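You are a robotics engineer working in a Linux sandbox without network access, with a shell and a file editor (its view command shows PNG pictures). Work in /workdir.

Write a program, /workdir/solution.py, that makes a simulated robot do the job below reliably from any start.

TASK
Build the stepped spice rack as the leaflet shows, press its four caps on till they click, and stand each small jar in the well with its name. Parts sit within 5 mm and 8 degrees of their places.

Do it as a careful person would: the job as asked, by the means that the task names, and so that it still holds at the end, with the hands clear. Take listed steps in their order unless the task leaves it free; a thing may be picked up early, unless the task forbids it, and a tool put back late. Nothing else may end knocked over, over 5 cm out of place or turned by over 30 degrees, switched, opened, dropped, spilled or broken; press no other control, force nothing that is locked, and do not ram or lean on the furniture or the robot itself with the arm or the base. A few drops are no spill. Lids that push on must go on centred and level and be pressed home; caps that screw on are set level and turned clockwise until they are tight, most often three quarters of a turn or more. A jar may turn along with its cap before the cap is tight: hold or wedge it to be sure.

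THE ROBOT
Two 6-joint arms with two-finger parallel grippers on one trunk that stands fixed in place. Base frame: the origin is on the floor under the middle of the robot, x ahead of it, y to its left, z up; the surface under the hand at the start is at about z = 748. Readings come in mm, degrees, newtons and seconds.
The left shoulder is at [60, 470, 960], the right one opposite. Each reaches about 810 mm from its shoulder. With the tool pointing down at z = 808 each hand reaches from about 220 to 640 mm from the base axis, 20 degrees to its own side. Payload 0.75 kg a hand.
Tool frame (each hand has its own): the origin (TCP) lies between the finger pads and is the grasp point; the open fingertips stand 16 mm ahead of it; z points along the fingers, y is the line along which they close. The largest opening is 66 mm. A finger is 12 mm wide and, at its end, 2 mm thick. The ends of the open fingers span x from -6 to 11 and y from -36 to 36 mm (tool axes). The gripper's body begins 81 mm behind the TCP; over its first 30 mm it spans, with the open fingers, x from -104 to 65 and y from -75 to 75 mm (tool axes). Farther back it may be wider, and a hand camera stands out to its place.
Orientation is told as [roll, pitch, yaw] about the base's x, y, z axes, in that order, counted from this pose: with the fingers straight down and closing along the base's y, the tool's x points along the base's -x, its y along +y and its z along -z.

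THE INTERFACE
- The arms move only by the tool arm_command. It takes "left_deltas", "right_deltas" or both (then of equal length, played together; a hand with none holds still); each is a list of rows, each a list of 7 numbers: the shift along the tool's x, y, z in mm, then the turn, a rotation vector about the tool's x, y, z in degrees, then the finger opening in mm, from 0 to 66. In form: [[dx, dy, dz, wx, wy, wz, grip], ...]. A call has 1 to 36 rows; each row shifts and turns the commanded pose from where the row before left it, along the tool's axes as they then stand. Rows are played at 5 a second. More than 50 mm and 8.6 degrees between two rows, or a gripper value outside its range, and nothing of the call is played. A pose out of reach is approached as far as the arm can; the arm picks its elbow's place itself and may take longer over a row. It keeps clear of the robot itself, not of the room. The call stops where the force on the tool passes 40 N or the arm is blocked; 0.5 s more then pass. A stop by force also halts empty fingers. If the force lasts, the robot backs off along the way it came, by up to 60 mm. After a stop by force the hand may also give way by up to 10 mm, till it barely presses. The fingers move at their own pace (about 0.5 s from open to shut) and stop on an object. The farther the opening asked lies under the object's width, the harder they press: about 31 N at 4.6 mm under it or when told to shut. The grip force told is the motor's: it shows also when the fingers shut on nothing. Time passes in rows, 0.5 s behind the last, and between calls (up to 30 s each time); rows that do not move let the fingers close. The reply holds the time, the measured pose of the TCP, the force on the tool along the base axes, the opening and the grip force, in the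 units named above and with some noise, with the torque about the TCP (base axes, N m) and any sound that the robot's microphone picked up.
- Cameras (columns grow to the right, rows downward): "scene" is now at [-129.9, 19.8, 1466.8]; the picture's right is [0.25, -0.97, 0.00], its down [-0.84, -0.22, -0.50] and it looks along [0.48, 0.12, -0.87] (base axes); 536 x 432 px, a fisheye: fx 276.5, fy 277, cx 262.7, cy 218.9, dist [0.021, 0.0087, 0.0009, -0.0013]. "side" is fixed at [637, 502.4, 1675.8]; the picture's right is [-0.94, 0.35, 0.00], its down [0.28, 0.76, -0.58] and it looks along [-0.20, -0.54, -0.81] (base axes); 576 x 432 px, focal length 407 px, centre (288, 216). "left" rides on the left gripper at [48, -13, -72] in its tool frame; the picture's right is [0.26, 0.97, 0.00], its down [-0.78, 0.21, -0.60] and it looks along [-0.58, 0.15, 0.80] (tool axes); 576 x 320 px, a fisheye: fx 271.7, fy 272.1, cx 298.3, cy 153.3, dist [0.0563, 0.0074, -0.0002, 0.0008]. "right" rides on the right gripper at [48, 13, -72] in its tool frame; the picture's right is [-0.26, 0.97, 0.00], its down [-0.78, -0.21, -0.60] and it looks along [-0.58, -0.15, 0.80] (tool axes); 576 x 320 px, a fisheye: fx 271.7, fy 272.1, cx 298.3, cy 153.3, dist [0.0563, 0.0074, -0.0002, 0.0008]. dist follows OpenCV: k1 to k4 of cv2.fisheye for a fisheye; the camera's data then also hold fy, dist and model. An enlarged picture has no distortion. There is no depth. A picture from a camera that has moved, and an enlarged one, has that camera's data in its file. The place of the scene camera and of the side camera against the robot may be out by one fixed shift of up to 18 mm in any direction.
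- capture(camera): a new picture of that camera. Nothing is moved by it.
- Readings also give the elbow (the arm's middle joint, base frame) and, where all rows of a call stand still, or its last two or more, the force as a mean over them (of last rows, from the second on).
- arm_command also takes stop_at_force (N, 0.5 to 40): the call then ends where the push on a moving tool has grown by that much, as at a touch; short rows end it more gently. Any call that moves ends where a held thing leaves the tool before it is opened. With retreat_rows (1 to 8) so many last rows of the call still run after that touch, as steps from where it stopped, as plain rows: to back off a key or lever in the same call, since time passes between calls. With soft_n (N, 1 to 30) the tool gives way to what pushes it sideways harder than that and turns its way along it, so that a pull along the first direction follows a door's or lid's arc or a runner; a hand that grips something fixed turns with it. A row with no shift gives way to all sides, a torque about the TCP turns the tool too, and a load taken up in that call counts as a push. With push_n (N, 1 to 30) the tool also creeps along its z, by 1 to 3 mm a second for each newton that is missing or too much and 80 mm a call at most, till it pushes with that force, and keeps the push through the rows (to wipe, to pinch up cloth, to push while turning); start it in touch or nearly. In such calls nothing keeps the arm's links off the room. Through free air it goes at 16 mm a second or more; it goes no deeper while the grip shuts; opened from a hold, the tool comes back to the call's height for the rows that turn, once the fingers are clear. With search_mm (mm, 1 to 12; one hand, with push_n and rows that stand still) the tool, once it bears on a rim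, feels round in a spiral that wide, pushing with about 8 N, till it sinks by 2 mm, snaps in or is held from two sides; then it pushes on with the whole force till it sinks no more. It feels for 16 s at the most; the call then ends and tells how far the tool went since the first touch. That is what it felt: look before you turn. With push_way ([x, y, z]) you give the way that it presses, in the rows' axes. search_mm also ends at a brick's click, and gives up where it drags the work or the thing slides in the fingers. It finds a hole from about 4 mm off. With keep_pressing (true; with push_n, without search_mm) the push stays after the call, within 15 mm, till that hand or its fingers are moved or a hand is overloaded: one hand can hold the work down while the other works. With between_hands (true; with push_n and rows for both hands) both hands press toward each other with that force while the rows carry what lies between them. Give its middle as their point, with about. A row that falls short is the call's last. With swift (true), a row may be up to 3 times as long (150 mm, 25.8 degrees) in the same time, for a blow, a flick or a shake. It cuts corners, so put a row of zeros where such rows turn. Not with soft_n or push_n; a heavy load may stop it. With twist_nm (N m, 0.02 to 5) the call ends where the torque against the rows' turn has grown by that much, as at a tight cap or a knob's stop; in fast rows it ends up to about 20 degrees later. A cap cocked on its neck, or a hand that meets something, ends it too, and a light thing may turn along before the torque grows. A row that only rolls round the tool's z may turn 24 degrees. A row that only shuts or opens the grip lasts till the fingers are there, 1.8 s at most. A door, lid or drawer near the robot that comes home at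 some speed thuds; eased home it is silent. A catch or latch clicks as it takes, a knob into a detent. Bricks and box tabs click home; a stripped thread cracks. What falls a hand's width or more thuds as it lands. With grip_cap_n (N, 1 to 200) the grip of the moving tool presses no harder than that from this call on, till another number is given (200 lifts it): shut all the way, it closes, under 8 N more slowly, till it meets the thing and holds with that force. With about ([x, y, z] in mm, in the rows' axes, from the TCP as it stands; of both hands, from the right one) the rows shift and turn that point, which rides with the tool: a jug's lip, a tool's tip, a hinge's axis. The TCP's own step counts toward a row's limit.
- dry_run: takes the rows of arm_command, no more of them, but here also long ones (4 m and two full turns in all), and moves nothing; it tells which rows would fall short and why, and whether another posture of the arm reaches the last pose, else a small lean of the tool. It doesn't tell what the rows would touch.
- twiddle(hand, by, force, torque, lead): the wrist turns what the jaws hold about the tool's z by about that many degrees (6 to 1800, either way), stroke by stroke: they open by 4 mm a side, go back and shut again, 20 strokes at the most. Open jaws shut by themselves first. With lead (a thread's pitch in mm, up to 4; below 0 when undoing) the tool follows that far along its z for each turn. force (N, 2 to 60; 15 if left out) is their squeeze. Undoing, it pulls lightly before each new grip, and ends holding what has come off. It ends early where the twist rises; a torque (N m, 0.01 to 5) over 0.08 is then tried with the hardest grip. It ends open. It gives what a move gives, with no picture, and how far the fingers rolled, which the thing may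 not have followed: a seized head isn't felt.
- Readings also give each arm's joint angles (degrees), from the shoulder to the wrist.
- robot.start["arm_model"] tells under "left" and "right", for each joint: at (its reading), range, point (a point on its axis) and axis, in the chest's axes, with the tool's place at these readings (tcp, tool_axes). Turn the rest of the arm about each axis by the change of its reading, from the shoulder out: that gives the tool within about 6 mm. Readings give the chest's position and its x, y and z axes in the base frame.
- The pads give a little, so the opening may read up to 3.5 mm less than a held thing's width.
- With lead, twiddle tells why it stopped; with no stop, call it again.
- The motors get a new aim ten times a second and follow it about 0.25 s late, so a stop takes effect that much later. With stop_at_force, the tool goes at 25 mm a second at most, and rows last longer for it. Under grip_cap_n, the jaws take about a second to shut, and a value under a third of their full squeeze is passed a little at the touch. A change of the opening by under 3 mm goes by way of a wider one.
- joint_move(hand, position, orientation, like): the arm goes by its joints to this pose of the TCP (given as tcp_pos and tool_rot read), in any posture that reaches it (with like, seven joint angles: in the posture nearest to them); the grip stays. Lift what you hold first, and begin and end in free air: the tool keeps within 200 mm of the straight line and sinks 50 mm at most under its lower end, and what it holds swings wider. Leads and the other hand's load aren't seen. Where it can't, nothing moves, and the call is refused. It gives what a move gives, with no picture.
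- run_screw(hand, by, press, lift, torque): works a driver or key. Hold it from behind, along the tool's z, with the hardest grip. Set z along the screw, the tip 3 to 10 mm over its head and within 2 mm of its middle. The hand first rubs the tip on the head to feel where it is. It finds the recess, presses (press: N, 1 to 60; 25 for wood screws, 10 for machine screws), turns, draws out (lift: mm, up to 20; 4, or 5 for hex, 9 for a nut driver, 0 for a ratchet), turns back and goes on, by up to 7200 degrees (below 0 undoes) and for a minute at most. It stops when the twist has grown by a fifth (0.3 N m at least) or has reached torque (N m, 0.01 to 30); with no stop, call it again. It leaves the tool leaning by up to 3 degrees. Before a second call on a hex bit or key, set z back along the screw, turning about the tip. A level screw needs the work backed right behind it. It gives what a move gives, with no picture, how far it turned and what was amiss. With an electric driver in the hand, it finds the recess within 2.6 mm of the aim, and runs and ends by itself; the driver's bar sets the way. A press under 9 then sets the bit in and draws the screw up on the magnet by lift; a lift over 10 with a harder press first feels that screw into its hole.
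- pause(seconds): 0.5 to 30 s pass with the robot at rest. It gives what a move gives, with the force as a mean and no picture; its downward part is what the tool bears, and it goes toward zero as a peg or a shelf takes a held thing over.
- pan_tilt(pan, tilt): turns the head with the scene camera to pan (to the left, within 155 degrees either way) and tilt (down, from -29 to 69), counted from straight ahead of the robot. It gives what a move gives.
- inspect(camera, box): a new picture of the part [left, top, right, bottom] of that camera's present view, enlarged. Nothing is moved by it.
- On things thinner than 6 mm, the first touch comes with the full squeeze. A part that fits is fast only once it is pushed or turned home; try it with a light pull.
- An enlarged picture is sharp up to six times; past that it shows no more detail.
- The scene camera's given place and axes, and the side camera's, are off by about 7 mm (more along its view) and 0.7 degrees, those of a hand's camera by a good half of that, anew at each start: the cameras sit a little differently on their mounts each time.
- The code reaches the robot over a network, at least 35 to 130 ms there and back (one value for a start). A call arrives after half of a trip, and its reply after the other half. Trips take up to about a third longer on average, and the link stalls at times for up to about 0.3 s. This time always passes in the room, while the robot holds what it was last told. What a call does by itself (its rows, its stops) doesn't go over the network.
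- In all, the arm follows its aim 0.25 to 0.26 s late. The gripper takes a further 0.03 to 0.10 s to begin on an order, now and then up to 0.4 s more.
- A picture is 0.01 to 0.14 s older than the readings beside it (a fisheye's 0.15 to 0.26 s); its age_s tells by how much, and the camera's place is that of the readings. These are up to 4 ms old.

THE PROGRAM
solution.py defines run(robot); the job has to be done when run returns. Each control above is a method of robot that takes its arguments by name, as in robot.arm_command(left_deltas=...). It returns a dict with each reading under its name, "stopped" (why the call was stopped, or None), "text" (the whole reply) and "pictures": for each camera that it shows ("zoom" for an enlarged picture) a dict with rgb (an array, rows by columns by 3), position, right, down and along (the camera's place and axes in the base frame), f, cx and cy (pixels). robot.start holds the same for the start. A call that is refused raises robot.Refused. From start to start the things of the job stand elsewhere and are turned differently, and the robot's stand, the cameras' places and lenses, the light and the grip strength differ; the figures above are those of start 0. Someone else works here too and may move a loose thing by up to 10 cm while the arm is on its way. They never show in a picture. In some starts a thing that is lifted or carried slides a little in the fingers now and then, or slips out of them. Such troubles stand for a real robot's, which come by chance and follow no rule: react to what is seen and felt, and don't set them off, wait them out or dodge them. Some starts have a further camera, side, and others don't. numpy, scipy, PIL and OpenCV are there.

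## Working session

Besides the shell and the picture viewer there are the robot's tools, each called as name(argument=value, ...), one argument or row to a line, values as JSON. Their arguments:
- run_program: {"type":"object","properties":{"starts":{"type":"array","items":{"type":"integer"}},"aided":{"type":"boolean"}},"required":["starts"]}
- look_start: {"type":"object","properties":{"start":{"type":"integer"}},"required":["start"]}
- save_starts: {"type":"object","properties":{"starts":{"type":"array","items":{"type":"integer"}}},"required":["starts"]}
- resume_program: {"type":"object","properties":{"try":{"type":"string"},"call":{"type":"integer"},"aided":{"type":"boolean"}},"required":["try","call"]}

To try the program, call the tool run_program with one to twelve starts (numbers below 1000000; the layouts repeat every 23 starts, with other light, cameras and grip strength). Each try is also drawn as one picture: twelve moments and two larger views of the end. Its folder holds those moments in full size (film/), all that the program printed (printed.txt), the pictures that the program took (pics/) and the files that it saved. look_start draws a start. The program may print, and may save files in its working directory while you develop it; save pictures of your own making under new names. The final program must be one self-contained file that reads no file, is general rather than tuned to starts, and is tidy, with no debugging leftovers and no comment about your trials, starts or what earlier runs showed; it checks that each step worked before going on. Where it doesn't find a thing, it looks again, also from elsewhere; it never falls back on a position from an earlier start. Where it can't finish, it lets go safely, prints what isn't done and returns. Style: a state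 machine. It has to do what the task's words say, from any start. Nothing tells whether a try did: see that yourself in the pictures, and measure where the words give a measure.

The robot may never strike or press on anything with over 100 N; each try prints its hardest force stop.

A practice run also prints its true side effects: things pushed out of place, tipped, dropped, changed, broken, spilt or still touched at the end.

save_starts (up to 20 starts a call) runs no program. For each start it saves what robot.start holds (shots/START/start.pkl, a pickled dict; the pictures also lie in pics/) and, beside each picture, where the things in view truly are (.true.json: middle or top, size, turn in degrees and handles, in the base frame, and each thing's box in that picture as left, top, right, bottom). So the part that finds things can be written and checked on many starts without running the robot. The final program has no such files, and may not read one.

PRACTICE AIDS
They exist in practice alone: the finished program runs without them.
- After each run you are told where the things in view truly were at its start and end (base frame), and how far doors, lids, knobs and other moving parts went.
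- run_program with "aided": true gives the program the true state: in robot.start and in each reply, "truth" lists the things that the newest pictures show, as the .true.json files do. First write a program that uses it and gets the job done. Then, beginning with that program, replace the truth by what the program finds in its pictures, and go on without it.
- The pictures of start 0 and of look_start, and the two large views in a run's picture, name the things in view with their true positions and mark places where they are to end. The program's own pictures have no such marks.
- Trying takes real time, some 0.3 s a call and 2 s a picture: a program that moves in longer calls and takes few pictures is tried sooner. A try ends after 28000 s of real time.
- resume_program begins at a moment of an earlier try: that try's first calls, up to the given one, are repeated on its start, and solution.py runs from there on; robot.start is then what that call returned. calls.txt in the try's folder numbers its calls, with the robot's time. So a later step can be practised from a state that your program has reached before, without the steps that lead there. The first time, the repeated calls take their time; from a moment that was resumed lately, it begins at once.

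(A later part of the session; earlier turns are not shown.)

```bash
cd /workdir/dev/parts; cat p55_plan.py p57_finder.py; cat ../exp.py ../lg.sh ../lib.py
```

```text
# ----------------------------------------------------------------------------------------------
# Searching pictures for a shape that may be anywhere
# ----------------------------------------------------------------------------------------------

class Plan:
    """The edges in pictures taken from one place, redrawn as a map at the board's level."""

    STEP, TURNS, CELL = 1.5, 8, 60
    HIDDEN = 0.3

    def __init__(self, views, low, high):
        self.views, self.eye, self.low = views, views[0].position, np.array(low, float)
        xs, ys = (np.arange(a, b, self.STEP) for a, b in zip(low, high))
        grid = np.stack(np.broadcast_arrays(xs[:, None], ys, BOARD_TOP), axis=-1)
        slopes, best = np.zeros((2, len(xs), len(ys), 3), np.float32), np.full(grid.shape[:2], 3.0)
        for view in views:
            pixels = view.project(grid)
            inset = np.minimum(pixels, (view.width - 1, view.height - 1) - pixels).min(axis=2)
            tone, better = np.log(view.sample(view.tone, pixels)), inset > best
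            for axis in (0, 1):
                slopes[axis][better] = cv2.Scharr(tone, -1, axis, 1 - axis, scale=1 / 32)[better]
            best = np.maximum(best, inset)
        power = [((slopes[0] * math.cos(a) + slopes[1] * math.sin(a)) ** 2).mean(axis=2)
                 for a in np.arange(self.TURNS) * math.pi / self.TURNS]
        self.edges = np.zeros((self.TURNS, len(xs), len(ys)), np.float32)
        for turn, edges in enumerate(self.edges):
            clear = np.sqrt(np.maximum(power[turn] - power[turn - self.TURNS // 2], 0.0))
            clear = np.maximum(clear - 0.7 * cv2.blur(clear, (9, 9)), 0.0)
            edges[:] = cv2.dilate(clear / (clear + 0.015), np.ones((3, 3)))
        self.veil = np.where(best > 3.0, -np.inf, np.inf).astype(np.float32)
        for body, margin in views[0].screens:
            self.cover(body, margin)

    def spots(self, points):
        """Map cells on which the points fall, and by how much their height magnifies them."""
        scale = (self.eye[2] - BOARD_TOP) / np.maximum(self.eye[2] - points[:, 2:], 5.0)
        return (self.eye[:2] + (points[:, :2] - self.eye[:2]) * scale - self.low) / self.STEP, scale

    def cover(self, body, margin=1.5, wholly=False):
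        """Notes below which height a known body hides things, or blanks its place out wholly."""
        for corners in body.shape.corners():
            points = place(body.frame, corners)
            hull = ConvexHull(points).equations
            (top, left), (bottom, right) = (np.clip(end(self.spots(points)[0], axis=0) + pad, 0,
                                                    self.veil.shape).astype(int)
                                            for end, pad in ((np.min, -3), (np.max, 4)))
            cells = np.mgrid[top:bottom, left:right].transpose(1, 2, 0) * self.STEP + self.low
            rays = np.concatenate([cells, np.full_like(cells[..., :1], BOARD_TOP)], -1) - self.eye
            rate = rays @ hull[:, :3].T + 1e-9
            share = (margin - hull[:, :3] @ self.eye - hull[:, 3]) / rate
            enter = np.where(rate < 0.0, share, -np.inf).max(axis=2)
            hit = enter < np.where(rate > 0.0, share, np.inf).min(axis=2)
            veil = self.veil[top:bottom, left:right]
            veil[hit] = np.inf if wholly else np.maximum(veil, self.eye[2] + enter * rays[..., 2])[hit]

    def open_share(self, body):
        """How much of a body's outline is neither hidden nor blanked out."""
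        points = self.outline(body.shape, body.frame, 60)[0]
        cells = np.clip(np.rint(self.spots(points)[0]), 0, np.array(self.veil.shape) - 1).astype(int)
        return float((self.veil[cells[:, 0], cells[:, 1]] < points[:, 2] - 4.0).mean())

    def outline(self, shape, frame, pieces):
        """Middles and ends of the pieces of outline that face the camera."""
        eye = place(inverse(frame), self.eye)
        extent = length(np.subtract(*shape.bounds()))
        points, halves = shape.outline(eye, length(eye), 3.0 * extent / pieces)
        seen = ~shape.blocks(eye, points, -0.25)
        return place(frame, points[seen]), place(frame, (points + halves)[seen])

    def scores(self, shape, frame, offsets, pieces):
        """The mean edge strength under the outline, with the frame moved by each pair of offsets."""
        points, ends = self.outline(shape, frame, pieces)
        spots, scale = self.spots(points)
        along = self.spots(ends)[0] - spots
        turn = np.rint(np.arctan2(along[:, 0], -along[:, 1]) * self.TURNS / math.pi).astype(int)
        rows, columns = (np.clip(np.rint(spots[:, [axis]] + scale * offsets[axis] / self.STEP), 0,
                                 self.veil.shape[axis] - 1).astype(int) for axis in (0, 1))
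        cells = rows[:, :, None] * self.veil.shape[1] + columns[:, None, :]
        found = self.edges.take(cells + (turn % self.TURNS * self.veil.size)[:, None, None])
        found[self.veil.take(cells) > np.float32(points[:, 2, None, None] - 4.0)] = self.HIDDEN
        return found.mean(axis=0)

    def search(self, shape, rests, low, high, count, pitch=3.0, pieces=40):
        """The likeliest poses between low and high, of those that rests give at x = y = 0."""
        ticks = [np.arange(a, b, pitch) for a, b in zip(low, high)]
        found = []
        for xs, ys in itertools.product(*(np.array_split(t, math.ceil(len(t) / self.CELL))
                                          for t in ticks)):
            middle = np.array([xs.mean(), ys.mean(), 0.0])
            offsets = xs - middle[0], ys - middle[1]
            scores = np.array([self.scores(shape, shifted(rest, middle), offsets, pieces)
                               for rest in rests])
            top = scores.max(axis=0)
            for i, j in zip(*np.nonzero(top >= cv2.dilate(top, np.ones((5, 5))))):
                found.append((top[i, j], rests[scores[:, i, j].argmax()], (xs[i], ys[j], 0.0)))
        found.sort(key=lambda entry: -entry[0])
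        return [shifted(rest, offset) for _, rest, offset in found[:count]]
# ----------------------------------------------------------------------------------------------
# Finding and naming the parts
# ----------------------------------------------------------------------------------------------

BENCH_LOW, BENCH_HIGH = np.array([200.0, -680.0]), np.array([850.0, 680.0])
TABLE_LOW, TABLE_HIGH = np.array([-200.0, -610.0]), np.array([380.0, 610.0])
PALETTE = {"salt": (203, 199, 209), "paprika": (134, 37, 31), "dill": (80, 113, 53),
           "turmeric": (196, 160, 31), "pepper": (39, 36, 36), "cinnamon": (91, 54, 35),
           "poppy": (65, 91, 129), "curry": (183, 100, 29), "sumac": (85, 42, 75),
           "rose": (205, 133, 152)}
WELLS = {"light shelf": ("salt", "paprika", "dill", "turmeric", "pepper"),
         "dark shelf": ("cinnamon", "poppy", "curry", "sumac", "rose")}
STOCK = {"plinth": ["plinth"], "leaflet": ["leaflet"], "shelf": list(WELLS), "rail": ["rail"],
         "side": ["side"] * 2, "jar": list(PALETTE), "cap": ["cap"] * 4}


def disc(radius, count=40):
    """Points spread evenly over a disc in the x-y plane."""
    number = np.arange(count) + 0.5
    return radius * np.sqrt(number / count)[:, None] * np.c_[np.cos(2.4 * number),
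                                                             np.sin(2.4 * number), 0.0 * number]


def colour_at(views, points, bodies, percentile=50):
    """The median colour of the points in the view that sees most of them, or None."""
    seen, view = max(((v.sees(points, bodies, -1.0), v) for v in views), key=lambda s: s[0].sum())
    if seen.sum() < 4:
        return None
    return np.percentile(view.sample(view.rgb, view.project(points[seen])), percentile, axis=0)


def colour_gap(colour, expected):
    """Squared difference of hue and, more leniently, of brightness; about 1 for a fair match."""
    gap = np.log((np.asarray(colour) + 12.0) / (np.asarray(expected) + 12.0))
    return ((gap - gap.mean()) ** 2).sum() / 0.15**2 + gap.mean() ** 2 / 0.45**2


def resting_poses(kind):
    """The ways in which a part may rest at x = y = 0 on the board."""
    def turned(rest, first, last, step):
        return [flat_pose(0, 0, BOARD_TOP, yaw) @ rest for yaw in np.arange(first, last, step)]

    def on_side(radius, height):
        return pose((-height / 2, 0, radius), rotation((0, 90, 0)))

    upright = np.eye(4)
    if kind == "shelf":
        return [rest for roll in (-9, 0, 9)
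                for rest in turned(pose((0, 0, -abs(roll) / 3), rotation((0, roll, 0))), 0, 180, 3)]
    if kind == "rail":
        return turned(upright, 0, 180, 2)
    if kind == "jar":
        return turned(upright, 0, 1, 1) + turned(on_side(JAR_RADIUS, JAR_HEIGHT), 0, 360, 7.5)
    if kind == "cap":
        return turned(upright, 0, 1, 1) + turned(on_side(CAP_RADIUS, CAP_HEIGHT), 0, 360, 30)
    if kind == "side":
        return turned(upright, 0, 360, 4)
    return turned(upright, -30, 30, 1.5)


def level_under(board, point):
    """Height of the board or the table at a point."""
    inside = (np.abs(place(inverse(board.frame), point)[..., :2]) < BOARD_HALF).all(axis=-1)
    return np.where(inside, BOARD_TOP, TABLE_TOP)


def find_board(views):
    """Finds the board and the plinth, and sets the views' camera right by their known sizes."""
    plan, found = Plan(views, BENCH_LOW, BENCH_HIGH), []
    for kind, yaws in (("plinth", np.arange(-15, 16, 1.5)), ("board", np.arange(-8, 8.1, 0.5))):
        rises = [found[0].position[2]] if found else BOARD_TOP + np.arange(-18.0, 31.0, 6.0)
        rests = [flat_pose(0, 0, z, yaw) for z in rises for yaw in yaws]
        found.append(Part(kind, plan.search(SHAPES[kind], rests, (330, -220), (720, 220), 1,
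                                            pieces=80)[0]))
    for thing in found + views:
        thing.frame = shifted(thing.frame, (0, 0, BOARD_TOP - rises[0]))
    unknowns = [Unknown(views, spread(6.0, 0.6))]
    unknowns += [Unknown(part, spread((5, 5, 0), (0, 0, 0.7))) for part in found]
    fit = Fit(views, found, unknowns).run(4000)
    return found[1] if min(fit.support(part)[0] for part in found) > 0.4 else None


def label_contrast(view, frame, parts):
    """How much brighter the middle of the plinth's face toward -x is than the rest, or None."""
    middle, ends = (place(frame, [(-88.5, way * y, z) for y in ys for way in (1, -1)
                                  for z in (4, 7, 10, 13, 16)])
                    for ys in (range(2, 46, 4), range(60, 150, 10)))
    label, plain = colour_at([view], middle, parts, 70), colour_at([view], ends, parts)
    height = length(np.subtract(*view.project(place(frame, [(-88, 0, 0), (-88, 0, PLINTH_HEIGHT)]))))
    if label is None or plain is None or height < 10.0:
        return None
    return math.log((label[1] + 2.0) / (plain[1] + 2.0))


class Finder:
    """Looks for parts that are not yet known, in pictures taken from one place."""

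    ENOUGH = {"plinth": 0.65, "leaflet": 0.45, "side": 0.62, "shelf": 0.7, "rail": 0.65,
              "jar": 0.55, "cap": 0.5}

    def __init__(self, views, known, witnesses=(), low=BENCH_LOW, high=BENCH_HIGH):
        self.views = list(views) + [view for view in witnesses if view not in views]
        self.known = list(known)
        self.board = next(part for part in known if part.kind == "board")
        self.low = np.maximum(low, self.board.position[:2] + TABLE_LOW)
        self.high = np.minimum(high, self.board.position[:2] + TABLE_HIGH)
        self.plan = Plan(views, self.low - 160.0, self.high + 160.0)
        for part in known:
            if part is not self.board:
                self.cover(part)

    def cover(self, part):
        """Small and printed parts are blanked out, lest their edges be taken for another part."""
        self.plan.cover(part, wholly=part.kind in ("leaflet", "shelf", "jar", "cap"))

    def seeing(self, part):
        corners = place(part.frame, np.vstack(part.shape.corners()))
        return [view for view in self.views if view.inside(view.project(corners), -20.0).any()
                and length(part.middle - view.position) < 2.0 * view.focal[0]]

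    def settle(self, part):
        """Fits a part's pose to the pictures; tells how well its outline is borne out."""
        views = self.seeing(part)
        if not views:
            return 0.0
        if part.kind == "shelf":
            along_ray = np.r_[10.0 * unit(part.middle - self.plan.eye), 0.0, 0.0, 0.0]
            scatter = np.c_[own_spread(part.frame, 3.0, (1.5, 5.0, 1.0)), along_ray]
        elif part.kind == "rail":
            scatter = own_spread(part.frame, (2.5, 10.0, 0.5), (0.0, 0.0, 1.2))
        else:
            scatter = part.doubt((2.5, 2.5, 0.5), (0.0, 0.0, 6.0 if part.round else 1.2))[1]
        fit = Fit(views, [part], [Unknown(part, scatter, part.middle)], self.known)
        share, count = fit.run(0 if part.round else 300).support()
        if part.kind == "shelf" and share > 0.5:
            self.bring_to_rest(part)
            fit = Fit(views, [part], [Unknown(part, scatter[:, :6] / 2, part.middle)], self.known)
            share, count = fit.run(0).support()
        return share * count / (count + 3.0)

    def bring_to_rest(self, part):
        """Slides a part along the line of sight until it touches the board or the table."""
        ray = (part.middle - self.plan.eye) / (self.plan.eye[2] - part.middle[2])
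        for _ in range(3):
            points = place(part.frame, box_points(*part.shape.bounds(), 7.0))
            gap = np.percentile(points[:, 2] - level_under(self.board, points), 1.0)
            part.frame = shifted(part.frame, 0.8 * gap * ray)

    def colour(self, part, points, hidden_by_itself=True):
        bodies = self.known + [part] * hidden_by_itself
        return colour_at(self.views, place(part.frame, points), bodies)

    def facing(self, part, radius, heights):
        """Points on the wall of a round part that face the camera."""
        eye = place(inverse(part.frame), self.plan.eye)
        angles = math.atan2(eye[1], eye[0]) + np.linspace(-0.6, 0.6, 5)
        return np.array([(radius * math.cos(a), radius * math.sin(a), z)
                         for a in angles for z in heights])

    def misfits(self, part):
        """For each name that the part might have, how badly its colours fit; 1 is fair."""
        if part.kind == "cap":
            colour = self.colour(part, self.facing(part, CAP_RADIUS, (4, 7, 10, 13)))
            return {} if colour is None else {"cap": colour_gap(np.maximum(colour, 28), (28,) * 3)}
        if part.kind == "jar":
            gain, glare = (0.36, 6.0) if part.upright else (0.45, 20.0)
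            seen = [(self.colour(part, self.facing(part, 19.0, range(8, 45, 8))), gain, glare)]
            if part.upright:
                seen.append((self.colour(part, disc(15.0) + (0, 0, JAR_HEIGHT)), 1.0, 0.0))
            seen = [entry for entry in seen if entry[0] is not None]
            return {name: np.mean([colour_gap(colour, gain * np.array(tint) + glare)
                                   for colour, gain, glare in seen])
                    for name, tint in PALETTE.items() if seen}
        if part.kind == "shelf":
            return self.read_wells(part)
        return {part.kind: 0.0}

    def read_wells(self, shelf):
        """Tells the shelves apart by their labels, and turns the first name to the left."""
        colours = [self.colour(shelf, disc(12.0) + (0, well * WELL_PITCH, SHELF_THICKNESS))
                   for well in range(2, -3, -1)]
        seen = [well for well, colour in enumerate(colours) if colour is not None]
        if len(seen) < 3:
            return {}
        found = np.array([colours[well] for well in seen])
        found = (found - found.mean(axis=1, keepdims=True) * 0.6)
        options = []
        for (name, wells), way in itertools.product(WELLS.items(), (1, -1)):
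            printed = np.array([PALETTE[spice] for spice in wells[::way]], float)[seen]
            printed = (printed - printed.mean(axis=1, keepdims=True) * 0.6)
            likeness = unit((found - found.mean(axis=0)).ravel()) @ unit(
                (printed - printed.mean(axis=0)).ravel())
            options.append((likeness, name, way))
        likeness, name, way = max(options)
        shelf.note = np.round(sorted(o[0] for o in options)[2:], 2)
        if way < 0:
            shelf.frame = shelf.frame @ flat_pose(0, 0, 0, 180)
        return {name: (1.0 - likeness) / 0.15}

    def candidates(self, kind, count):
        """Parts of a kind wherever the edges suggest one, on the board or on the table."""
        low = self.low + (kind == "leaflet") * np.array([2 * BOARD_HALF[0], 0.0])
        pitch, pieces = (3.0, 24) if kind in ("jar", "cap") else (4.0, 50)
        frames = self.plan.search(SHAPES[kind], resting_poses(kind), low, self.high, count, pitch,
                                  pieces)
        return [part for frame in frames for part in self.levels(kind, frame)]

    def levels(self, kind, frame):
        """The parts, on the board or on the table, that look like one at this pose."""
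        lowest = place(frame, np.vstack(SHAPES[kind].corners()))[:, 2].min()
        if kind == "cap" and lean_of(frame) > 30.0:
            yield from self.levels(kind, flat_pose(*place(frame, SHAPES[kind].middle)[:2], lowest, 0))
        ray = (frame[:3, 3] - self.plan.eye) / (self.plan.eye[2] - frame[2, 3])
        for level in (BOARD_TOP, TABLE_TOP):
            rise = level - (lowest if kind != "shelf" else frame[2, 3])
            part = Part(kind, shifted(frame, -rise * ray))
            if level in level_under(self.board, part.middle + disc(8.0, 8)):
                yield part

    def merit(self, part, names):
        share = self.settle(part) - 0.6 * max(0.7 - self.plan.open_share(part), 0.0)
        if share < 0.35 or any(part.overlaps(other) for other in self.known):
            return 0.0
        part.misfits = self.misfits(part)
        misfit = min([value for name, value in part.misfits.items() if name in names], default=50)
        part.why = share, misfit
        unlikely = part.kind == "cap" and not part.upright
        return share - 0.05 * max(misfit - 1.5, 0.0) - 0.1 * unlikely

    def choose(self, candidates, names):
        """Takes the best candidates that agree with each other, up to one for each name."""
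        found, rated = [], [(self.merit(part, names), part) for part in candidates]
        while rated and len(found) < len(names):
            merit, part = max(rated, key=lambda entry: entry[0])
            part.merit = merit  # DEV
            if merit < self.ENOUGH[part.kind]:
                break
            found.append(part)
            self.known.append(part)
            self.cover(part)
            rated = [(self.merit(other, names) if length(other.middle - part.middle) < 130.0
                      else merit, other) for merit, other in rated
                     if merit > 0.0 and other is not part]
        self.rest = sorted(rated, key=lambda e: -e[0])[:2]  # DEV
        if found:
            costs = [[part.misfits.get(name, 50.0) for name in names] for part in found]
            for row, column in zip(*linear_sum_assignment(np.sqrt(costs))):
                found[row].name = names[column]
        return found

    def find(self, kind, names):
        return self.choose(self.candidates(kind, 12 + 5 * len(names)), names)
"""dev helpers for experiments"""
from viz import *
import lib,time,os
START=int(os.getcwd().split('start')[-1]) if 'start' in os.getcwd() else 0
if 'start' in os.getcwd(): LOGFILE[0]=open('log.txt','w')
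def truth(r):
    t=r.get('truth') or []; return t['things'] if isinstance(t,dict) else t
N=[0]
def shown(self,fit):
    N[0]+=1; cv2.imwrite('fit%03d.jpg'%N[0],np.hstack([np.pad(i,((0,(536 if len(fit.views)>1 else len(i))-len(i)),(0,0),(0,0))) for i in [draw(v,fit.bodies) for v in fit.views]]))
    f=lambda t:'('+' '.join('%.1f'%x for x in t).replace('-0.0','0').replace('0.0','0')+')'
    log('   look %d sup %.2f %d'%(N[0],*fit.support()),*['| cam '+f(u.twist) if isinstance(u.members[0],View) else '| %s %.2f %d w%.2f %s'%(u.members[0].name,*fit.support(*u.members),fit.weakest(u),f(u.twist)) for u in fit.unknowns if len(u.members)>1 or not isinstance(u.members[0],View)])
World.shown=shown
def rel(A,B):
    D=inverse(A)@B; return np.r_[D[:3,3],rotation_vector(D[:3,:3])]
CUR=[None,0]
class Replay:
    '''offline robot: plays back the replies of a run (or only its pictures)'''
    Refused=KeyError
    def __init__(s,run):
        s.dir='/workdir/runs/'+run; s.R={}; s.start=None
        import glob
        ns=[int(l.split()[0]) for l in open(s.dir+'/calls.txt') if 'capture' in l or 'inspect' in l]
        ps=sorted(glob.glob(s.dir+'/pics/*.png'),key=lambda p:int(p.split('/')[-1].split('_')[0])); s.P=dict(zip(ns[::-1],ps[::-1]))
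        try:
            o=open(s.dir+'/replies.pkl','rb')
            while True: n,k,kw,r=pickle.load(o); s.R[n]=k,r
        except (EOFError,FileNotFoundError): pass
    def __getattr__(s,k):
        import glob,json
        def f(**kw):
            n=CUR[1]; k0,r=s.R.get(n,(k,{'text':'','pictures':{}}))
            assert k0==k,(n,k0,k)
            for p in [s.P[n]] if n in s.P else []:
                c=p[:-4].split('_')[-1]
                if c not in r['pictures']:
                    j=json.load(open(p[:-4]+'.json')); r['pictures'][c]=j
                r['pictures'][c]['rgb']=cv2.imread(p)[:,:,::-1]
            return r
        return f
def replay(run,call):
    import sys
    sys.modules['__main__'].Refused=KeyError; os.chdir('/workdir/v'); LOGFILE[0]=sys.stdout; attach(Replay(run)); World.PICTURE_DELAY=0
    return load('%s/ckpt_%d.pkl'%(run,call))
class Proxy:
    def __getattr__(s,k):
        if k.startswith('__'): raise AttributeError(k)
        v=getattr(CUR[0],k)
        if k in('start','Refused'): return v
        def f(*a,**kw):
            CUR[1]+=1; r=v(*a,**kw)
            if not isinstance(CUR[0],Replay):
                with open('replies.pkl','ab') as o: pickle.dump((CUR[1],k,kw,{**r,'pictures':{c:{a:b for a,b in p.items() if a!='rgb'} for c,p in r.get('pictures',{}).items()}}),o)
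            if r.get('stopped'): log('   STOP',k,r['stopped'])
            for line in r['text'].split('\n'):
                if 'sound' in line.lower() or 'heard' in line.lower(): log('   TEXT',line[:200])
            return r
        return f
def attach(robot): CUR[0]=robot; return Proxy()
def save(X,tag,quiet=False): pickle.dump((X,CUR[1],N[0]),open('ckpt_%s.pkl'%tag,'wb'))
def load(path):
    X,CUR[1],N[0]=pickle.load(open('/workdir/runs/'+path,'rb'))
    for p in X[0].world.parts: p.shape=SHAPES[p.kind]
    return X
def _gs(self):
    d=dict(self.__dict__); d.pop('tone',None); d.pop('reply',None); return d
def _ss(self,d):
    self.__dict__.update(d); self.tone=cv2.GaussianBlur(self.rgb.astype(np.float32)+24.0,(0,0),0.7)
View.__getstate__=_gs; View.__setstate__=_ss
T0=time.time()
def checkpoint(self,state):
    t=self.world.arms[0].reply.get('time_s',0),self.world.arms[1].reply.get('time_s',0)
    if state.__name__ in ('choose','recover','search'):
        save((self,state.__name__),str(CUR[1]),quiet=True)
    log('[%s call %d t %.0f cpu %.0f real %.0f]'%(state.__name__,CUR[1],max(t),time.process_time(),time.time()-T0))
    pickle.dump(RECORDS,open('records.pkl','wb'))
    if STOP[0] and STOP[0](self,state.__name__): raise SystemExit
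STOP=[None]
Builder.checkpoint=checkpoint
def go(robot,ckpt=None,stop=None):
    robot=attach(robot); cv2.setNumThreads(1); STOP[0]=stop
    if ckpt:
        B,name=load(ckpt); B.tries.clear()
    else: B,name=Builder(robot),'survey'
    try: B.run(getattr(B,name))
    except SystemExit: pass
    except Exception:
        import traceback; log(traceback.format_exc()); print(traceback.format_exc()[-300:])
#!/bin/bash
# short log: lg.sh run_start [from-pattern]
sed -n "/${2:-^front}/,\$p" /workdir/runs/$1/log.txt | grep -vE '^   look|^      rival|^     near|^\[(fetch|carry|release|choose|press)|  width' | cut -c1-200
"""dev: all parts in one namespace"""
import glob as _g, os as _o
for _f in sorted(_g.glob('/workdir/dev/parts/p*.py')):
    exec(compile(open(_f).read(), _f, 'exec'), globals())
```

```bash
cd /workdir; ls runs | tail -20; nproc; free -g; dev/lg.sh 025_start13 | grep -vE 'hover miss|felt' | cut -c1-150 | head -150
```

```text
022_start0
022_start13
022_start4
022_start6
023_start18
023_start4
023_start6
024_start0
024_start18
024_start22
024_start4
024_start6
025_start13
025_start46
025_start48
025_start51
025_start52
025_start61
025_start62
025_start65
2
               total        used        free      shared  buff/cache   available
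Mem:               3           0           3           0           0           3
Swap:              0           0           0
front [0.49]
missing {}
site [502.   5. 761.] {0.0: 8, 20.0: 10, 30.0: 10, 41.0: 10}
STEP left side cost 5.0 [('left', 502.0, 150.0)] grasp [17.  0. 59.] tilt 10
  before closing [ 1.81  0.72 -0.8   0.14  0.22 -0.2 ]
[insert call 57 t 188 cpu 167 real 851]
  IN? True [[-0.9, 0.4, 2.8], [-0.9, -0.3, 5.9]]
  sunk [[0.4, -0.3, -0.1], [0.4, -0.1, -0.5]]
[check call 68 t 204 cpu 169 real 899]
  STAYS [[0.7, 0.0, 0.9], [0.7, 0.5, -0.6]]
STEP right side cost 5.0 [('right', 502.0, -141.0)] grasp [17.  0. 59.] tilt 10
  before closing [ 0.67  0.46  1.29  0.01 -0.29 -0.01]
[insert call 79 t 229 cpu 174 real 951]
  IN? True [[1.2, 0.3, 10.2], [1.2, 0.1, 7.6]]
[insert call 87 t 243 cpu 176 real 991]
  IN? True [[0.1, 0.3, 3.3], [0.1, -0.3, 4.7]]
  sunk [[-0.1, -0.1, -0.6], [-0.1, 0.1, -1.0]]
[check call 97 t 259 cpu 179 real 1040]
  STAYS [[-0.7, 0.3, 0.9], [-0.7, -0.1, 0.0]]
STEP light shelf cost 5.9 [('left', 460.0, 4.0)] grasp [ 0. 58. 21.] tilt 10
  before closing [0.35 0.64 0.86 0.23 0.08 0.12]
[insert call 108 t 284 cpu 184 real 1094]
  IN? True [[0.7, 0.6, 16.4], [0.5, 0.7, 17.1]]
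  sunk [[-0.2, -0.4, 1.0], [0.4, -0.3, 0.8]]
[check call 119 t 301 cpu 188 real 1146]
  STAYS [[-0.3, 0.2, 0.7], [0.7, 0.5, 0.0]]
STEP dark shelf cost 10.1 [('left', 523.0, 4.0)] grasp [ 0. 98. 21.] tilt 10
  before closing [ 1.14 -0.45  0.38 -0.18  0.15 -0.1 ]
[insert call 129 t 320 cpu 192 real 1191]
  IN? True [[-0.3, 0.6, 14.7], [0.0, 0.8, 13.8]]
  sunk [[0.0, -1.0, 0.2], [0.0, -0.7, 1.2]]
[check call 140 t 337 cpu 196 real 1242]
  STAYS [[-0.3, 0.7, 0.4], [0.2, 0.7, -0.1]]
STEP left cap of the light shelf cost 7.1 [('left', 460.0, 150.0)] grasp [-2.  0. 23.] tilt 30
  before closing [ 2.47  0.81 -0.45  0.13  0.16  0.03]
[insert call 151 t 356 cpu 201 real 1287]
  IN? True [[1.9, 0.2, 0.8]]
   TEXT heard: snap
[check call 158 t 364 cpu 202 real 1310]
  STAYS [[2.0, 0.5, -0.2]]
PRESS left cap of the light shelf left 0.0 {'snap': 1}
  press 8.0 [ 0.8  -0.48  1.43] [ 5.8 -4.9 14.5]
  press 14.0 [ 0.79 -0.08  1.42] [-4.4  3.5 15.8]
  press 20.0 [0.89 0.02 1.43] [-3.9  3.1 19.6]
  press 26.0 [0.89 0.02 1.33] [-3.1  2.8 23.8]
STEP right cap of the light shelf cost 5.4 [('right', 460.0, -140.0)] grasp [ 4.  0. 22.] tilt 0
  before closing [ 0.52  0.4   0.06  0.04  0.22 -0.04]
[insert call 179 t 404 cpu 206 real 1386]
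  IN? True [[-0.1, -0.4, 1.1]]
[check call 187 t 413 cpu 207 real 1412]
  STAYS [[0.8, -0.1, -1.1]]
PRESS right cap of the light shelf right 0.0 {'snap': 1}
   TEXT heard: snap
  press 8.0 [ 0.67 -0.5  -1.92] [ 6.7  4.8 10.9]
STEP left cap of the dark shelf cost 12.2 [('right', 292.0, -6.0), ('left', 522.0, 150.0)] grasp [ 4.  0. 22.] tilt 10
  before closing [ 0.62  0.04 -0.5  -0.2  -0.03  0.15]
STEP left cap of the dark shelf cost 5.4 [('left', 522.0, 150.0)] grasp [ 2.  0. 23.] tilt 10
  before closing [ 0.93 -0.31  0.45  0.31  0.08 -0.04]
[insert call 217 t 468 cpu 214 real 1514]
  IN? True [[0.1, -0.5, 0.9]]
   TEXT heard: snap
[check call 224 t 476 cpu 215 real 1537]
  STAYS [[0.4, 0.1, -0.8]]
PRESS left cap of the dark shelf left 0.1 {'snap': 3}
  press 8.0 [0.4  0.38 1.5 ] [-10.    7.3   9.2]
  press 14.0 [0.51 0.48 1.41] [-3.6  2.5 15. ]
  press 20.0 [0.59 1.08 1.7 ] [-8.   7.1 16.7]
  press 26.0 [0.59 0.78 1.6 ] [ 3.  -0.8 24.3]
STEP right cap of the dark shelf cost 5.4 [('right', 522.0, -140.0)] grasp [ 2.  0. 23.] tilt 10
  before closing [0.45 0.99 0.17 0.05 0.03 0.17]
[insert call 243 t 510 cpu 219 real 1602]
  IN? True [[1.2, -1.1, -0.2]]
   TEXT heard: snap
[check call 250 t 522 cpu 223 real 1633]
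  STAYS [[0.8, -0.1, -0.7]]
PRESS right cap of the dark shelf right 0.0 {'snap': 4}
  press 8.0 [-0.35  0.39 -0.58] [ 0.  -0.2  9.1]
  press 14.0 [-0.15  0.29 -0.68] [-9.5 -6.5 11.3]
  press 20.0 [-0.14  0.7  -0.75] [-5.3 -3.9 15.5]
  press 26.0 [-0.04  0.4  -0.76] [-9.9 -7.  18. ]
STEP rail cost 7.5 [('left', 565.0, 4.0)] grasp [-0. 87. 23.] tilt 40
  before closing [ 0.42  0.55  1.26 -0.39 -0.19 -0.58]
[insert call 271 t 566 cpu 229 real 1716]
  IN? True [[0.9, 1.6, 19.8], [-1.9, 1.6, 3.0]]
[insert call 281 t 604 cpu 250 real 1834]
   TEXT heard: pop
  IN? True [[1.7, 0.5, 19.7], [2.0, 0.2, 12.9]]
[insert call 290 t 652 cpu 291 real 1985]
   TEXT heard: snap
   TEXT heard: pop
  IN? False [[0.0, 1.3, 7.8], [0.2, 0.5, 9.8]]
   TEXT heard: snap
[insert call 299 t 710 cpu 343 real 2186]
[recover call 301 t 710 cpu 352 real 2206]
  rack [(1.0, [-0.3, 0.1, -0.0]), (0.43, [40.5, -1.0, -0.3]), (0.41, [40.9, -1.1, -0.2])]
STEP rail cost 7.5 [('left', 566.0, 5.0)] grasp [-0. 87. 23.] tilt 40
  before closing [ 0.99 -0.56 -0.92  0.22 -0.03 -0.35]
[insert call 320 t 752 cpu 364 real 2299]
   TEXT heard: pop
  IN? True [[1.9, 1.8, 19.6], [1.2, 1.4, 21.6]]
   TEXT heard: snap
[insert call 329 t 786 cpu 383 real 2401]
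   TEXT heard: pop
  IN? True [[1.9, -0.1, 19.6], [4.9, -0.5, 20.0]]
   TEXT heard: snap
[insert call 338 t 808 cpu 389 real 2468]
   TEXT heard: pop
  IN? True [[1.3, 0.4, 19.6], [3.4, -0.1, 19.9]]
   TEXT heard: snap
[insert call 348 t 857 cpu 433 real 2690]
[recover call 350 t 857 cpu 445 real 2709]
  rack [(0.99, [-0.3, -0.1, -0.1]), (0.41, [40.5, -0.8, -0.2]), (0.41, [40.9, -1.2, -0.2])]
STEP rail cost 7.6 [('left', 567.0, 4.0)] grasp [-0. 87. 23.] tilt 40
  before closing [ 1.12 -0.31 -0.22  0.34  0.01  0.11]
[insert call 369 t 901 cpu 456 real 2802]
   TEXT heard: pop
  IN? True [[1.4, 0.2, 19.7], [3.0, 0.0, 21.1]]
   TEXT heard: snap
[insert call 379 t 950 cpu 496 real 2988]
   TEXT heard: pop
  IN? True [[2.1, 2.7, 19.9], [4.7, 2.3, 20.2]]
   TEXT heard: snap
[insert call 387 t 970 cpu 501 real 3050]
   TEXT heard: pop
  IN? True [[3.2, 1.4, 19.5], [2.2, 0.9, 20.6]]
   TEXT heard: snap
[insert call 397 t 991 cpu 506 real 3120]
  IN? True [[0.4, -0.4, 10.0], [-0.1, -1.1, 10.9]]
[insert call 407 t 1040 cpu 549 real 3319]
[recover call 409 t 1040 cpu 561 real 3345]
  rack [(0.98, [-0.4, -0.2, -0.1]), (0.4, [40.8, -1.3, -0.2]), (0.42, [40.2, -1.3, -0.5])]
STEP rail cost 7.6 [('left', 567.0, 4.0)] grasp [-0. 87. 23.] tilt 40
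  before closing [ 1.71 -1.56 -0.84 -0.08 -0.26 -0.39]
[insert call 429 t 1080 cpu 567 real 3423]
   TEXT heard: pop
  IN? True [[-0.6, 8.1, 22.3], [2.5, 7.3, 19.4]]
   TEXT heard: snap
[insert call 439 t 1128 cpu 599 real 3583]
   TEXT heard: pop
  IN? True [[1.6, 1.6, 23.6], [0.4, 1.5, 11.2]]
   TEXT heard: snap
[insert call 449 t 1164 cpu 620 real 3705]
   TEXT heard: pop
  IN? True [[4.5, 1.6, 21.7], [8.0, 1.1, 18.0]]
   TEXT heard: snap
[insert call 458 t 1186 cpu 626 real 3770]
   TEXT heard: pop
  IN? False [[0.9, -0.9, 18.2], [4.3, -1.5, 26.9]]
[insert call 468 t 1234 cpu 658 real 3888]
[recover call 470 t 1234 cpu 667 real 3901]
```

```bash
cd /workdir; sed -n '/^STEP rail/,/rose jar/p' runs/025_start13/log.txt | grep -vE 'rival|near|^\[(fetch|carry|choose)|width' | cut -c1-230 | head -70; echo ......;  sed -n '/^STEP rail/,/rose jar/p' runs/025_start13/log.txt | grep -vE 'rival|near|^\[(fetch|carry|choose)|width' | cut -c1-230 | tail -30
```

```text
STEP rail cost 7.5 [('left', 565.0, 4.0)] grasp [-0. 87. 23.] tilt 40
   look 67 sup 0.84 442 | rail 0.84 87 w0.74 (0.6 0.1 -1.3 0 -0.3 -0.2) | cam (0.4 -0.3 0.1 0 0.1 0.1)
   look 68 sup 0.83 58 | rail 0.88 35 w0.83 (0.1 0.8 -0.3 0 0 -0.2) | cam (0.3 0.8 -0.7 0 -0.1 0)
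  before closing [ 0.42  0.55  1.26 -0.39 -0.19 -0.58]
[insert call 271 t 566 cpu 229 real 1716]
   look 69 sup 0.92 778 | rail 0.94 82 w0.82 (0.8 0.4 1.4 0.7 -0.7 0.1) | plinth 0.93 597 w0.89 (0.4 0.6 0 0 0 0.1) | side 0.91 29 w0.88 (0 -0.1 0 -0.1 0 0) | side 0.91 30 w0.88 (-0.3 -0.2 0 0.1 0 0) | cam (-0.1 -0.7 0.5 0.1 0 0.1
  hover miss 1 [[-0.1, -0.9, -0.7], [-1.9, -0.9, -0.7]]
  hover miss 1 [[1.0, 1.2, -1.1], [1.0, 1.2, -1.2]]
  hover miss 1 [[-0.3, -0.1, -1.6], [-0.1, -0.1, -1.7]]
  felt [[1.0, -5.1, 14.5], [1.8, -4.6, 19.8]]
   look 70 sup 0.89 734 | rail 0.96 77 w0.76 (0.3 -1.5 0.3 0 -1.2 -0.7) | plinth 0.90 563 w0.84 (0.5 -1.6 0 0 0 -0.2) | side 0.89 25 w0.85 (-0.1 0.6 0 0.9 0 -0.1) | side 0.92 24 w0.88 (-0.1 0.3 0 0.5 0 -0.1) | cam (0.5 0.2 -0.5 0 
  IN? True [[0.9, 1.6, 19.8], [-1.9, 1.6, 3.0]]
[insert call 281 t 604 cpu 250 real 1834]
   look 71 sup 0.92 769 | rail 0.98 84 w0.76 (0.2 -0.1 -0.1 0.2 -0.2 0) | plinth 0.94 599 w0.89 (0 1.3 0 0 0 0.1) | side 0.93 28 w0.85 (0.1 0 0 0.1 0 0) | side 0.91 29 w0.91 (-0.2 -0.2 0 -0.2 0 0) | cam (0 -0.4 0.5 0.1 0 0)
  hover miss 1 [[-0.8, -1.3, -0.8], [-3.1, -1.2, -1.8]]
  hover miss 1 [[0.2, -0.1, -1.4], [-0.6, -0.1, -2.6]]
   TEXT heard: pop
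  felt [[1.8, -4.7, 16.6], [2.0, -5.1, 24.3]]
   look 72 sup 0.86 732 | rail 0.86 87 w0.27 (0 0.3 5.0 2.9 -0.7 0) | plinth 0.87 562 w0.76 (0.2 -1.8 0 0 0 -0.1) | side 0.88 23 w0.86 (-0.1 0.8 0 1.1 0 -0.2) | side 0.93 26 w0.78 (0.3 0.4 0 0.8 0 -0.1) | cam (0 0.9 -0.5 -0.1 0 0)
  IN? True [[1.7, 0.5, 19.7], [2.0, 0.2, 12.9]]
[insert call 290 t 652 cpu 291 real 1985]
   look 73 sup 0.91 773 | rail 0.88 92 w0.21 (0.1 0.4 -0.2 0.5 -0.9 0.4) | plinth 0.93 602 w0.88 (-0.2 1.5 0 0 0 0.1) | side 0.90 26 w0.84 (0.1 0.2 0 0.2 0 0) | side 0.91 30 w0.91 (-0.3 -0.1 0 -0.1 0 0) | cam (-0.1 -0.7 0.2 0.1 0.
   TEXT heard: snap
  hover miss 1 [[-0.1, -0.6, -0.9], [-1.2, -0.6, -1.5]]
  hover miss 1 [[0.2, 0.6, -0.8], [0.4, 0.6, -0.8]]
   TEXT heard: pop
  felt [[-0.5, -1.1, 8.1], [-0.5, -1.4, 10.5]]
   look 74 sup 0.86 742 | rail 0.77 78 w0.17 (-0.9 0.9 0.5 1.9 -0.3 -0.2) | plinth 0.89 593 w0.82 (0.5 -0.3 0 0 0 0) | side 0.88 28 w0.81 (0.2 0.2 0 0.5 0 -0.1) | side 0.93 26 w0.90 (-0.4 0.1 0 0.1 0 0) | cam (0.8 0 0 0.1 0 -0.1)
  IN? False [[0.0, 1.3, 7.8], [0.2, 0.5, 9.8]]
   TEXT heard: snap
[insert call 299 t 710 cpu 343 real 2186]
   look 75 sup 0.88 742 | rail 0.73 77 w0.19 (0.9 0 -3.0 1.8 -0.6 0.2) | plinth 0.91 588 w0.83 (-0.1 0.5 0 0 0 0.1) | side 0.79 23 w0.77 (0.2 -0.1 0 0 0 0) | side 0.87 27 w0.84 (-0.4 -0.2 0 -0.5 0 0.1) | cam (0.3 -0.3 1.2 0.2 0.1 
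[recover call 301 t 710 cpu 352 real 2206]
  rack [(1.0, [-0.3, 0.1, -0.0]), (0.43, [40.5, -1.0, -0.3]), (0.41, [40.9, -1.1, -0.2])]
   look 76 sup 0.85 617 | rail 0.81 84 w0.22 (0.9 -0.2 -3.0 1.8 -0.4 0.2) | cam (1.6 0.3 -0.6 0 -0.2 -0.4)
   look 77 sup 0.80 238 | rail 0.80 52 w0.64 (-1.5 -4.8 0.5 -1.7 0 -0.4) | cam (-1.1 0.5 -0.8 -0.4 -0.3 0.3)
STEP rail cost 7.5 [('left', 566.0, 5.0)] grasp [-0. 87. 23.] tilt 40
   look 78 sup 0.88 798 | rail 0.88 132 w0.48 (-0.1 -1.4 -2.0 1.0 0 0) | cam (-0.9 -0.1 0.2 0 0 0.1)
   look 79 sup 0.82 127 | rail 0.74 40 w0.63 (-0.4 0.1 -0.4 0 0 0) | cam (-0.8 0.1 -0.2 0 0.1 0.2)
  before closing [ 0.99 -0.56 -0.92  0.22 -0.03 -0.35]
[insert call 320 t 752 cpu 364 real 2299]
   look 80 sup 0.91 769 | rail 0.89 77 w0.26 (0.7 -1.1 1.6 0.6 -1.1 -0.1) | plinth 0.93 596 w0.89 (0.1 0.2 0 0 0 0) | side 0.84 27 w0.80 (-0.1 0.1 0 0.2 0 0) | side 0.91 30 w0.91 (-0.2 -0.2 0 -0.4 0 0) | cam (0.7 -0.6 0.8 0.2 0 0)
  hover miss 1 [[-0.4, -0.5, -1.0], [-1.5, -0.5, -1.7]]
  hover miss 1 [[-0.2, -0.0, -1.2], [-0.2, -0.0, -1.9]]
   TEXT heard: pop
  felt [[2.1, -4.9, 18.8], [2.7, -5.9, 27.5]]
   look 81 sup 0.87 732 | rail 0.93 80 w0.41 (-0.2 0.9 0.5 1.5 -0.6 -0.3) | plinth 0.87 552 w0.76 (0.6 -1.9 0 0 0 -0.2) | side 0.83 24 w0.76 (-0.3 0.8 0 1.1 0 -0.2) | side 0.91 29 w0.78 (0.2 0.4 0 0.8 0 -0.1) | cam (0.3 0.6 -0.9 -
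  IN? True [[1.9, 1.8, 19.6], [1.2, 1.4, 21.6]]
   TEXT heard: snap
[insert call 329 t 786 cpu 383 real 2401]
   look 82 sup 0.90 756 | rail 0.94 82 w0.41 (0 1.3 0 0 0.1 -0.1) | plinth 0.92 585 w0.83 (-0.2 1.5 0 0 0 0.1) | side 0.88 28 w0.80 (0.3 0.2 0 0.1 0 0) | side 0.85 29 w0.78 (-0.2 -0.2 0 -0.2 0 0) | cam (0.3 -0.4 0.4 0 0 0)
  hover miss 1 [[0.0, -1.8, -1.5], [-2.2, -1.8, -0.7]]
  hover miss 1 [[-0.4, -0.0, -2.0], [-0.4, -0.0, -2.8]]
   TEXT heard: pop
  felt [[1.9, -5.3, 18.5], [2.9, -5.7, 26.4]]
   look 83 sup 0.84 697 | rail 0.92 80 w0.41 (0.2 -0.4 0.1 1.5 0.1 0.4) | plinth 0.84 527 w0.69 (0.4 -1.6 0 0 0 -0.1) | side 0.82 23 w0.67 (-0.3 0.8 0 1.2 0 -0.2) | side 0.84 26 w0.74 (0.2 0.3 0 0.9 0 -0.1) | cam (0.1 0.3 -0.3 0 0
  IN? True [[1.9, -0.1, 19.6], [4.9, -0.5, 20.0]]
   TEXT heard: snap
[insert call 338 t 808 cpu 389 real 2468]
   look 84 sup 0.90 762 | rail 0.92 82 w0.29 (0.1 -1.0 -0.1 -0.1 0 -0.1) | plinth 0.91 590 w0.84 (-0.3 1.8 0 0 0 0.1) | side 0.81 29 w0.73 (0 0.1 0 0.1 0 0) | side 0.94 32 w0.91 (-0.2 -0.2 0 -0.3 0 0) | cam (-0.2 -0.2 0.3 0.1 0 0)
  hover miss 1 [[-0.5, -1.4, -0.6], [-2.2, -1.4, -1.8]]
  hover miss 1 [[1.2, 0.4, -0.5], [1.4, 0.4, 0.3]]
  hover miss 1 [[-1.3, -0.9, -1.4], [-1.8, -0.9, -2.7]]
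   TEXT heard: pop
  felt [[1.7, -4.5, 18.4], [2.3, -4.9, 26.9]]
   look 85 sup 0.85 712 | rail 0.91 83 w0.23 (0.1 1.1 4.5 1.8 0.1 0.3) | plinth 0.85 540 w0.73 (0.4 -1.5 0 0 0 -0.1) | side 0.79 22 w0.67 (-0.3 0.7 0 1.1 0 -0.2) | side 0.94 29 w0.90 (0 0.2 0 0.7 0 -0.1) | cam (0 0.2 -0.4 -0.2 -0.
  IN? True [[1.3, 0.4, 19.6], [3.4, -0.1, 19.9]]
   TEXT heard: snap
[insert call 348 t 857 cpu 433 real 2690]
   look 86 sup 0.90 760 | rail 0.87 80 w0.00 (0 0.9 -0.1 0 0 -0.3) | plinth 0.91 588 w0.84 (-0.1 1.1 0 0 0 0.1) | side 0.85 28 w0.78 (0.1 0.1 0 0.1 0 0) | side 0.91 29 w0.89 (-0.1 -0.2 0 -0.2 0 0) | cam (0.1 -0.1 0.6 0.1 0 0)
......
  hover miss 1 [[0.4, 1.1, -1.6], [1.9, 1.1, -2.0]]
  hover miss 1 [[0.2, 1.3, -1.6], [1.7, 1.3, -2.3]]
   TEXT heard: pop
  felt [[1.3, -5.8, 19.1], [3.5, -6.2, 27.4]]
   look 111 sup 0.81 657 | rail 0.75 56 w0.05 (0.6 2.8 2.5 1.2 0.8 0.2) | plinth 0.82 521 w0.67 (0.1 -1.2 0 0 0 -0.1) | side 0.78 21 w0.78 (0.2 0.9 0 1.3 0 -0.2) | side 0.85 23 w0.84 (-0.6 0.3 0 0.7 0 -0.2) | cam (-0.4 0.5 -0.4 0 
  IN? False [[0.9, -0.9, 18.2], [4.3, -1.5, 26.9]]
[insert call 468 t 1234 cpu 658 real 3888]
   look 112 sup 0.83 681 | rail 0.40 36 w0.27 (-0.7 1.5 -0.9 1.2 -0.1 -0.3) | plinth 0.89 570 w0.81 (-0.3 0.6 0 0 0 0.1) | side 0.86 25 w0.76 (0 0.5 0 0.7 0 -0.1) | side 0.87 27 w0.86 (-0.5 0.2 0 0.2 0 -0.1) | cam (-0.3 -0.5 -0.3 
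[recover call 470 t 1234 cpu 667 real 3901]
   TEXT heard: snap
  rack [(0.99, [-0.3, 0.3, -0.0]), (0.42, [40.4, -0.4, -0.2]), (0.36, [40.6, -13.8, 0.3])]
   look 113 sup 0.80 566 | rail 0.54 46 w0.09 (0.5 0.3 2.4 -3.5 -0.1 -2.3) | cam (1.8 1.2 0.3 0 -0.2 -0.4)
   look 114 sup 0.82 227 | rail 0.84 56 w0.71 (-2.3 -3.0 0.1 -1.8 0 -1.5) | cam (-1.8 -1.9 -1.0 -0.1 -0.2 0.2)
STEP rail cost 7.1 [('right', 567.0, 4.0)] grasp [-0. 87. 23.] tilt 40
   look 115 sup 0.87 507 | rail 0.97 104 w0.94 (-0.3 4.5 -1.5 1.2 0 0) | cam (-0.4 -0.1 -0.1 0.1 -0.1 -0.1)
   look 116 sup 0.87 79 | rail 0.71 24 w0.42 (-0.8 0 -0.1 0 0 0.5) | cam (-0.5 -0.2 0.4 0.1 0.1 0)
  before closing [1.56 0.75 0.07 0.12 0.02 0.44]
[insert call 490 t 1282 cpu 676 real 3963]
   look 117 sup 0.89 711 | rail 0.91 80 w0.71 (0.2 -0.1 -1.8 0.8 -0.6 0.3) | plinth 0.91 555 w0.83 (0 0.5 0 0 0 0.1) | side 0.82 28 w0.80 (0.2 0.1 0 0.1 0 0) | side 0.91 29 w0.90 (-0.2 -0.1 0 0 0 0) | cam (1.1 0.1 0.3 -0.1 -0.1 0)
  hover miss 0 [[-1.7, 1.4, -0.5], [-0.5, 1.4, -0.5]]
  hover miss 0 [[1.0, -0.6, -1.3], [0.9, -0.6, -0.8]]
  hover miss 0 [[-0.5, 0.5, -1.2], [-0.1, 0.5, -0.7]]
  felt [[-1.1, 0.8, 1.3], [-0.6, 0.6, 1.9]]
   look 118 sup 0.88 687 | rail 0.93 80 w0.50 (-0.1 -1.1 1.0 0.4 -0.6 -0.1) | plinth 0.90 551 w0.83 (-0.1 -0.4 0 0 0 -0.1) | side 0.88 23 w0.88 (0.1 0.1 0 -0.1 0 0) | side 0.85 23 w0.96 (0.1 -0.1 0 0 0 0) | cam (0.6 0.4 -0.8 0 0 0
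  IN? True [[-0.9, -0.8, 3.1], [0.7, -0.4, 1.5]]
  sunk [[-1.2, 0.9, 2.6], [-0.0, 1.3, 0.5]]
[check call 503 t 1305 cpu 681 real 4003]
   look 119 sup 0.88 742 | rail 0.90 113 w0.69 (0.1 0.7 0.2 0 -0.7 -0.1) | plinth 0.89 566 w0.81 (-0.2 0.1 0 0 0 0) | side 0.87 26 w0.79 (0 0 0 0 0 0) | side 0.93 28 w0.82 (-0.5 0 0 0 0 -0.1) | cam (0.2 0.3 -0.2 0 0.1 0)
  STAYS [[0.8, 0.4, 0.2], [0.8, 0.7, 0.2]]
STEP rose jar cost 5.5 [('right', 524.0, -98.0)] grasp [-1.  0. 73.] tilt 30
```

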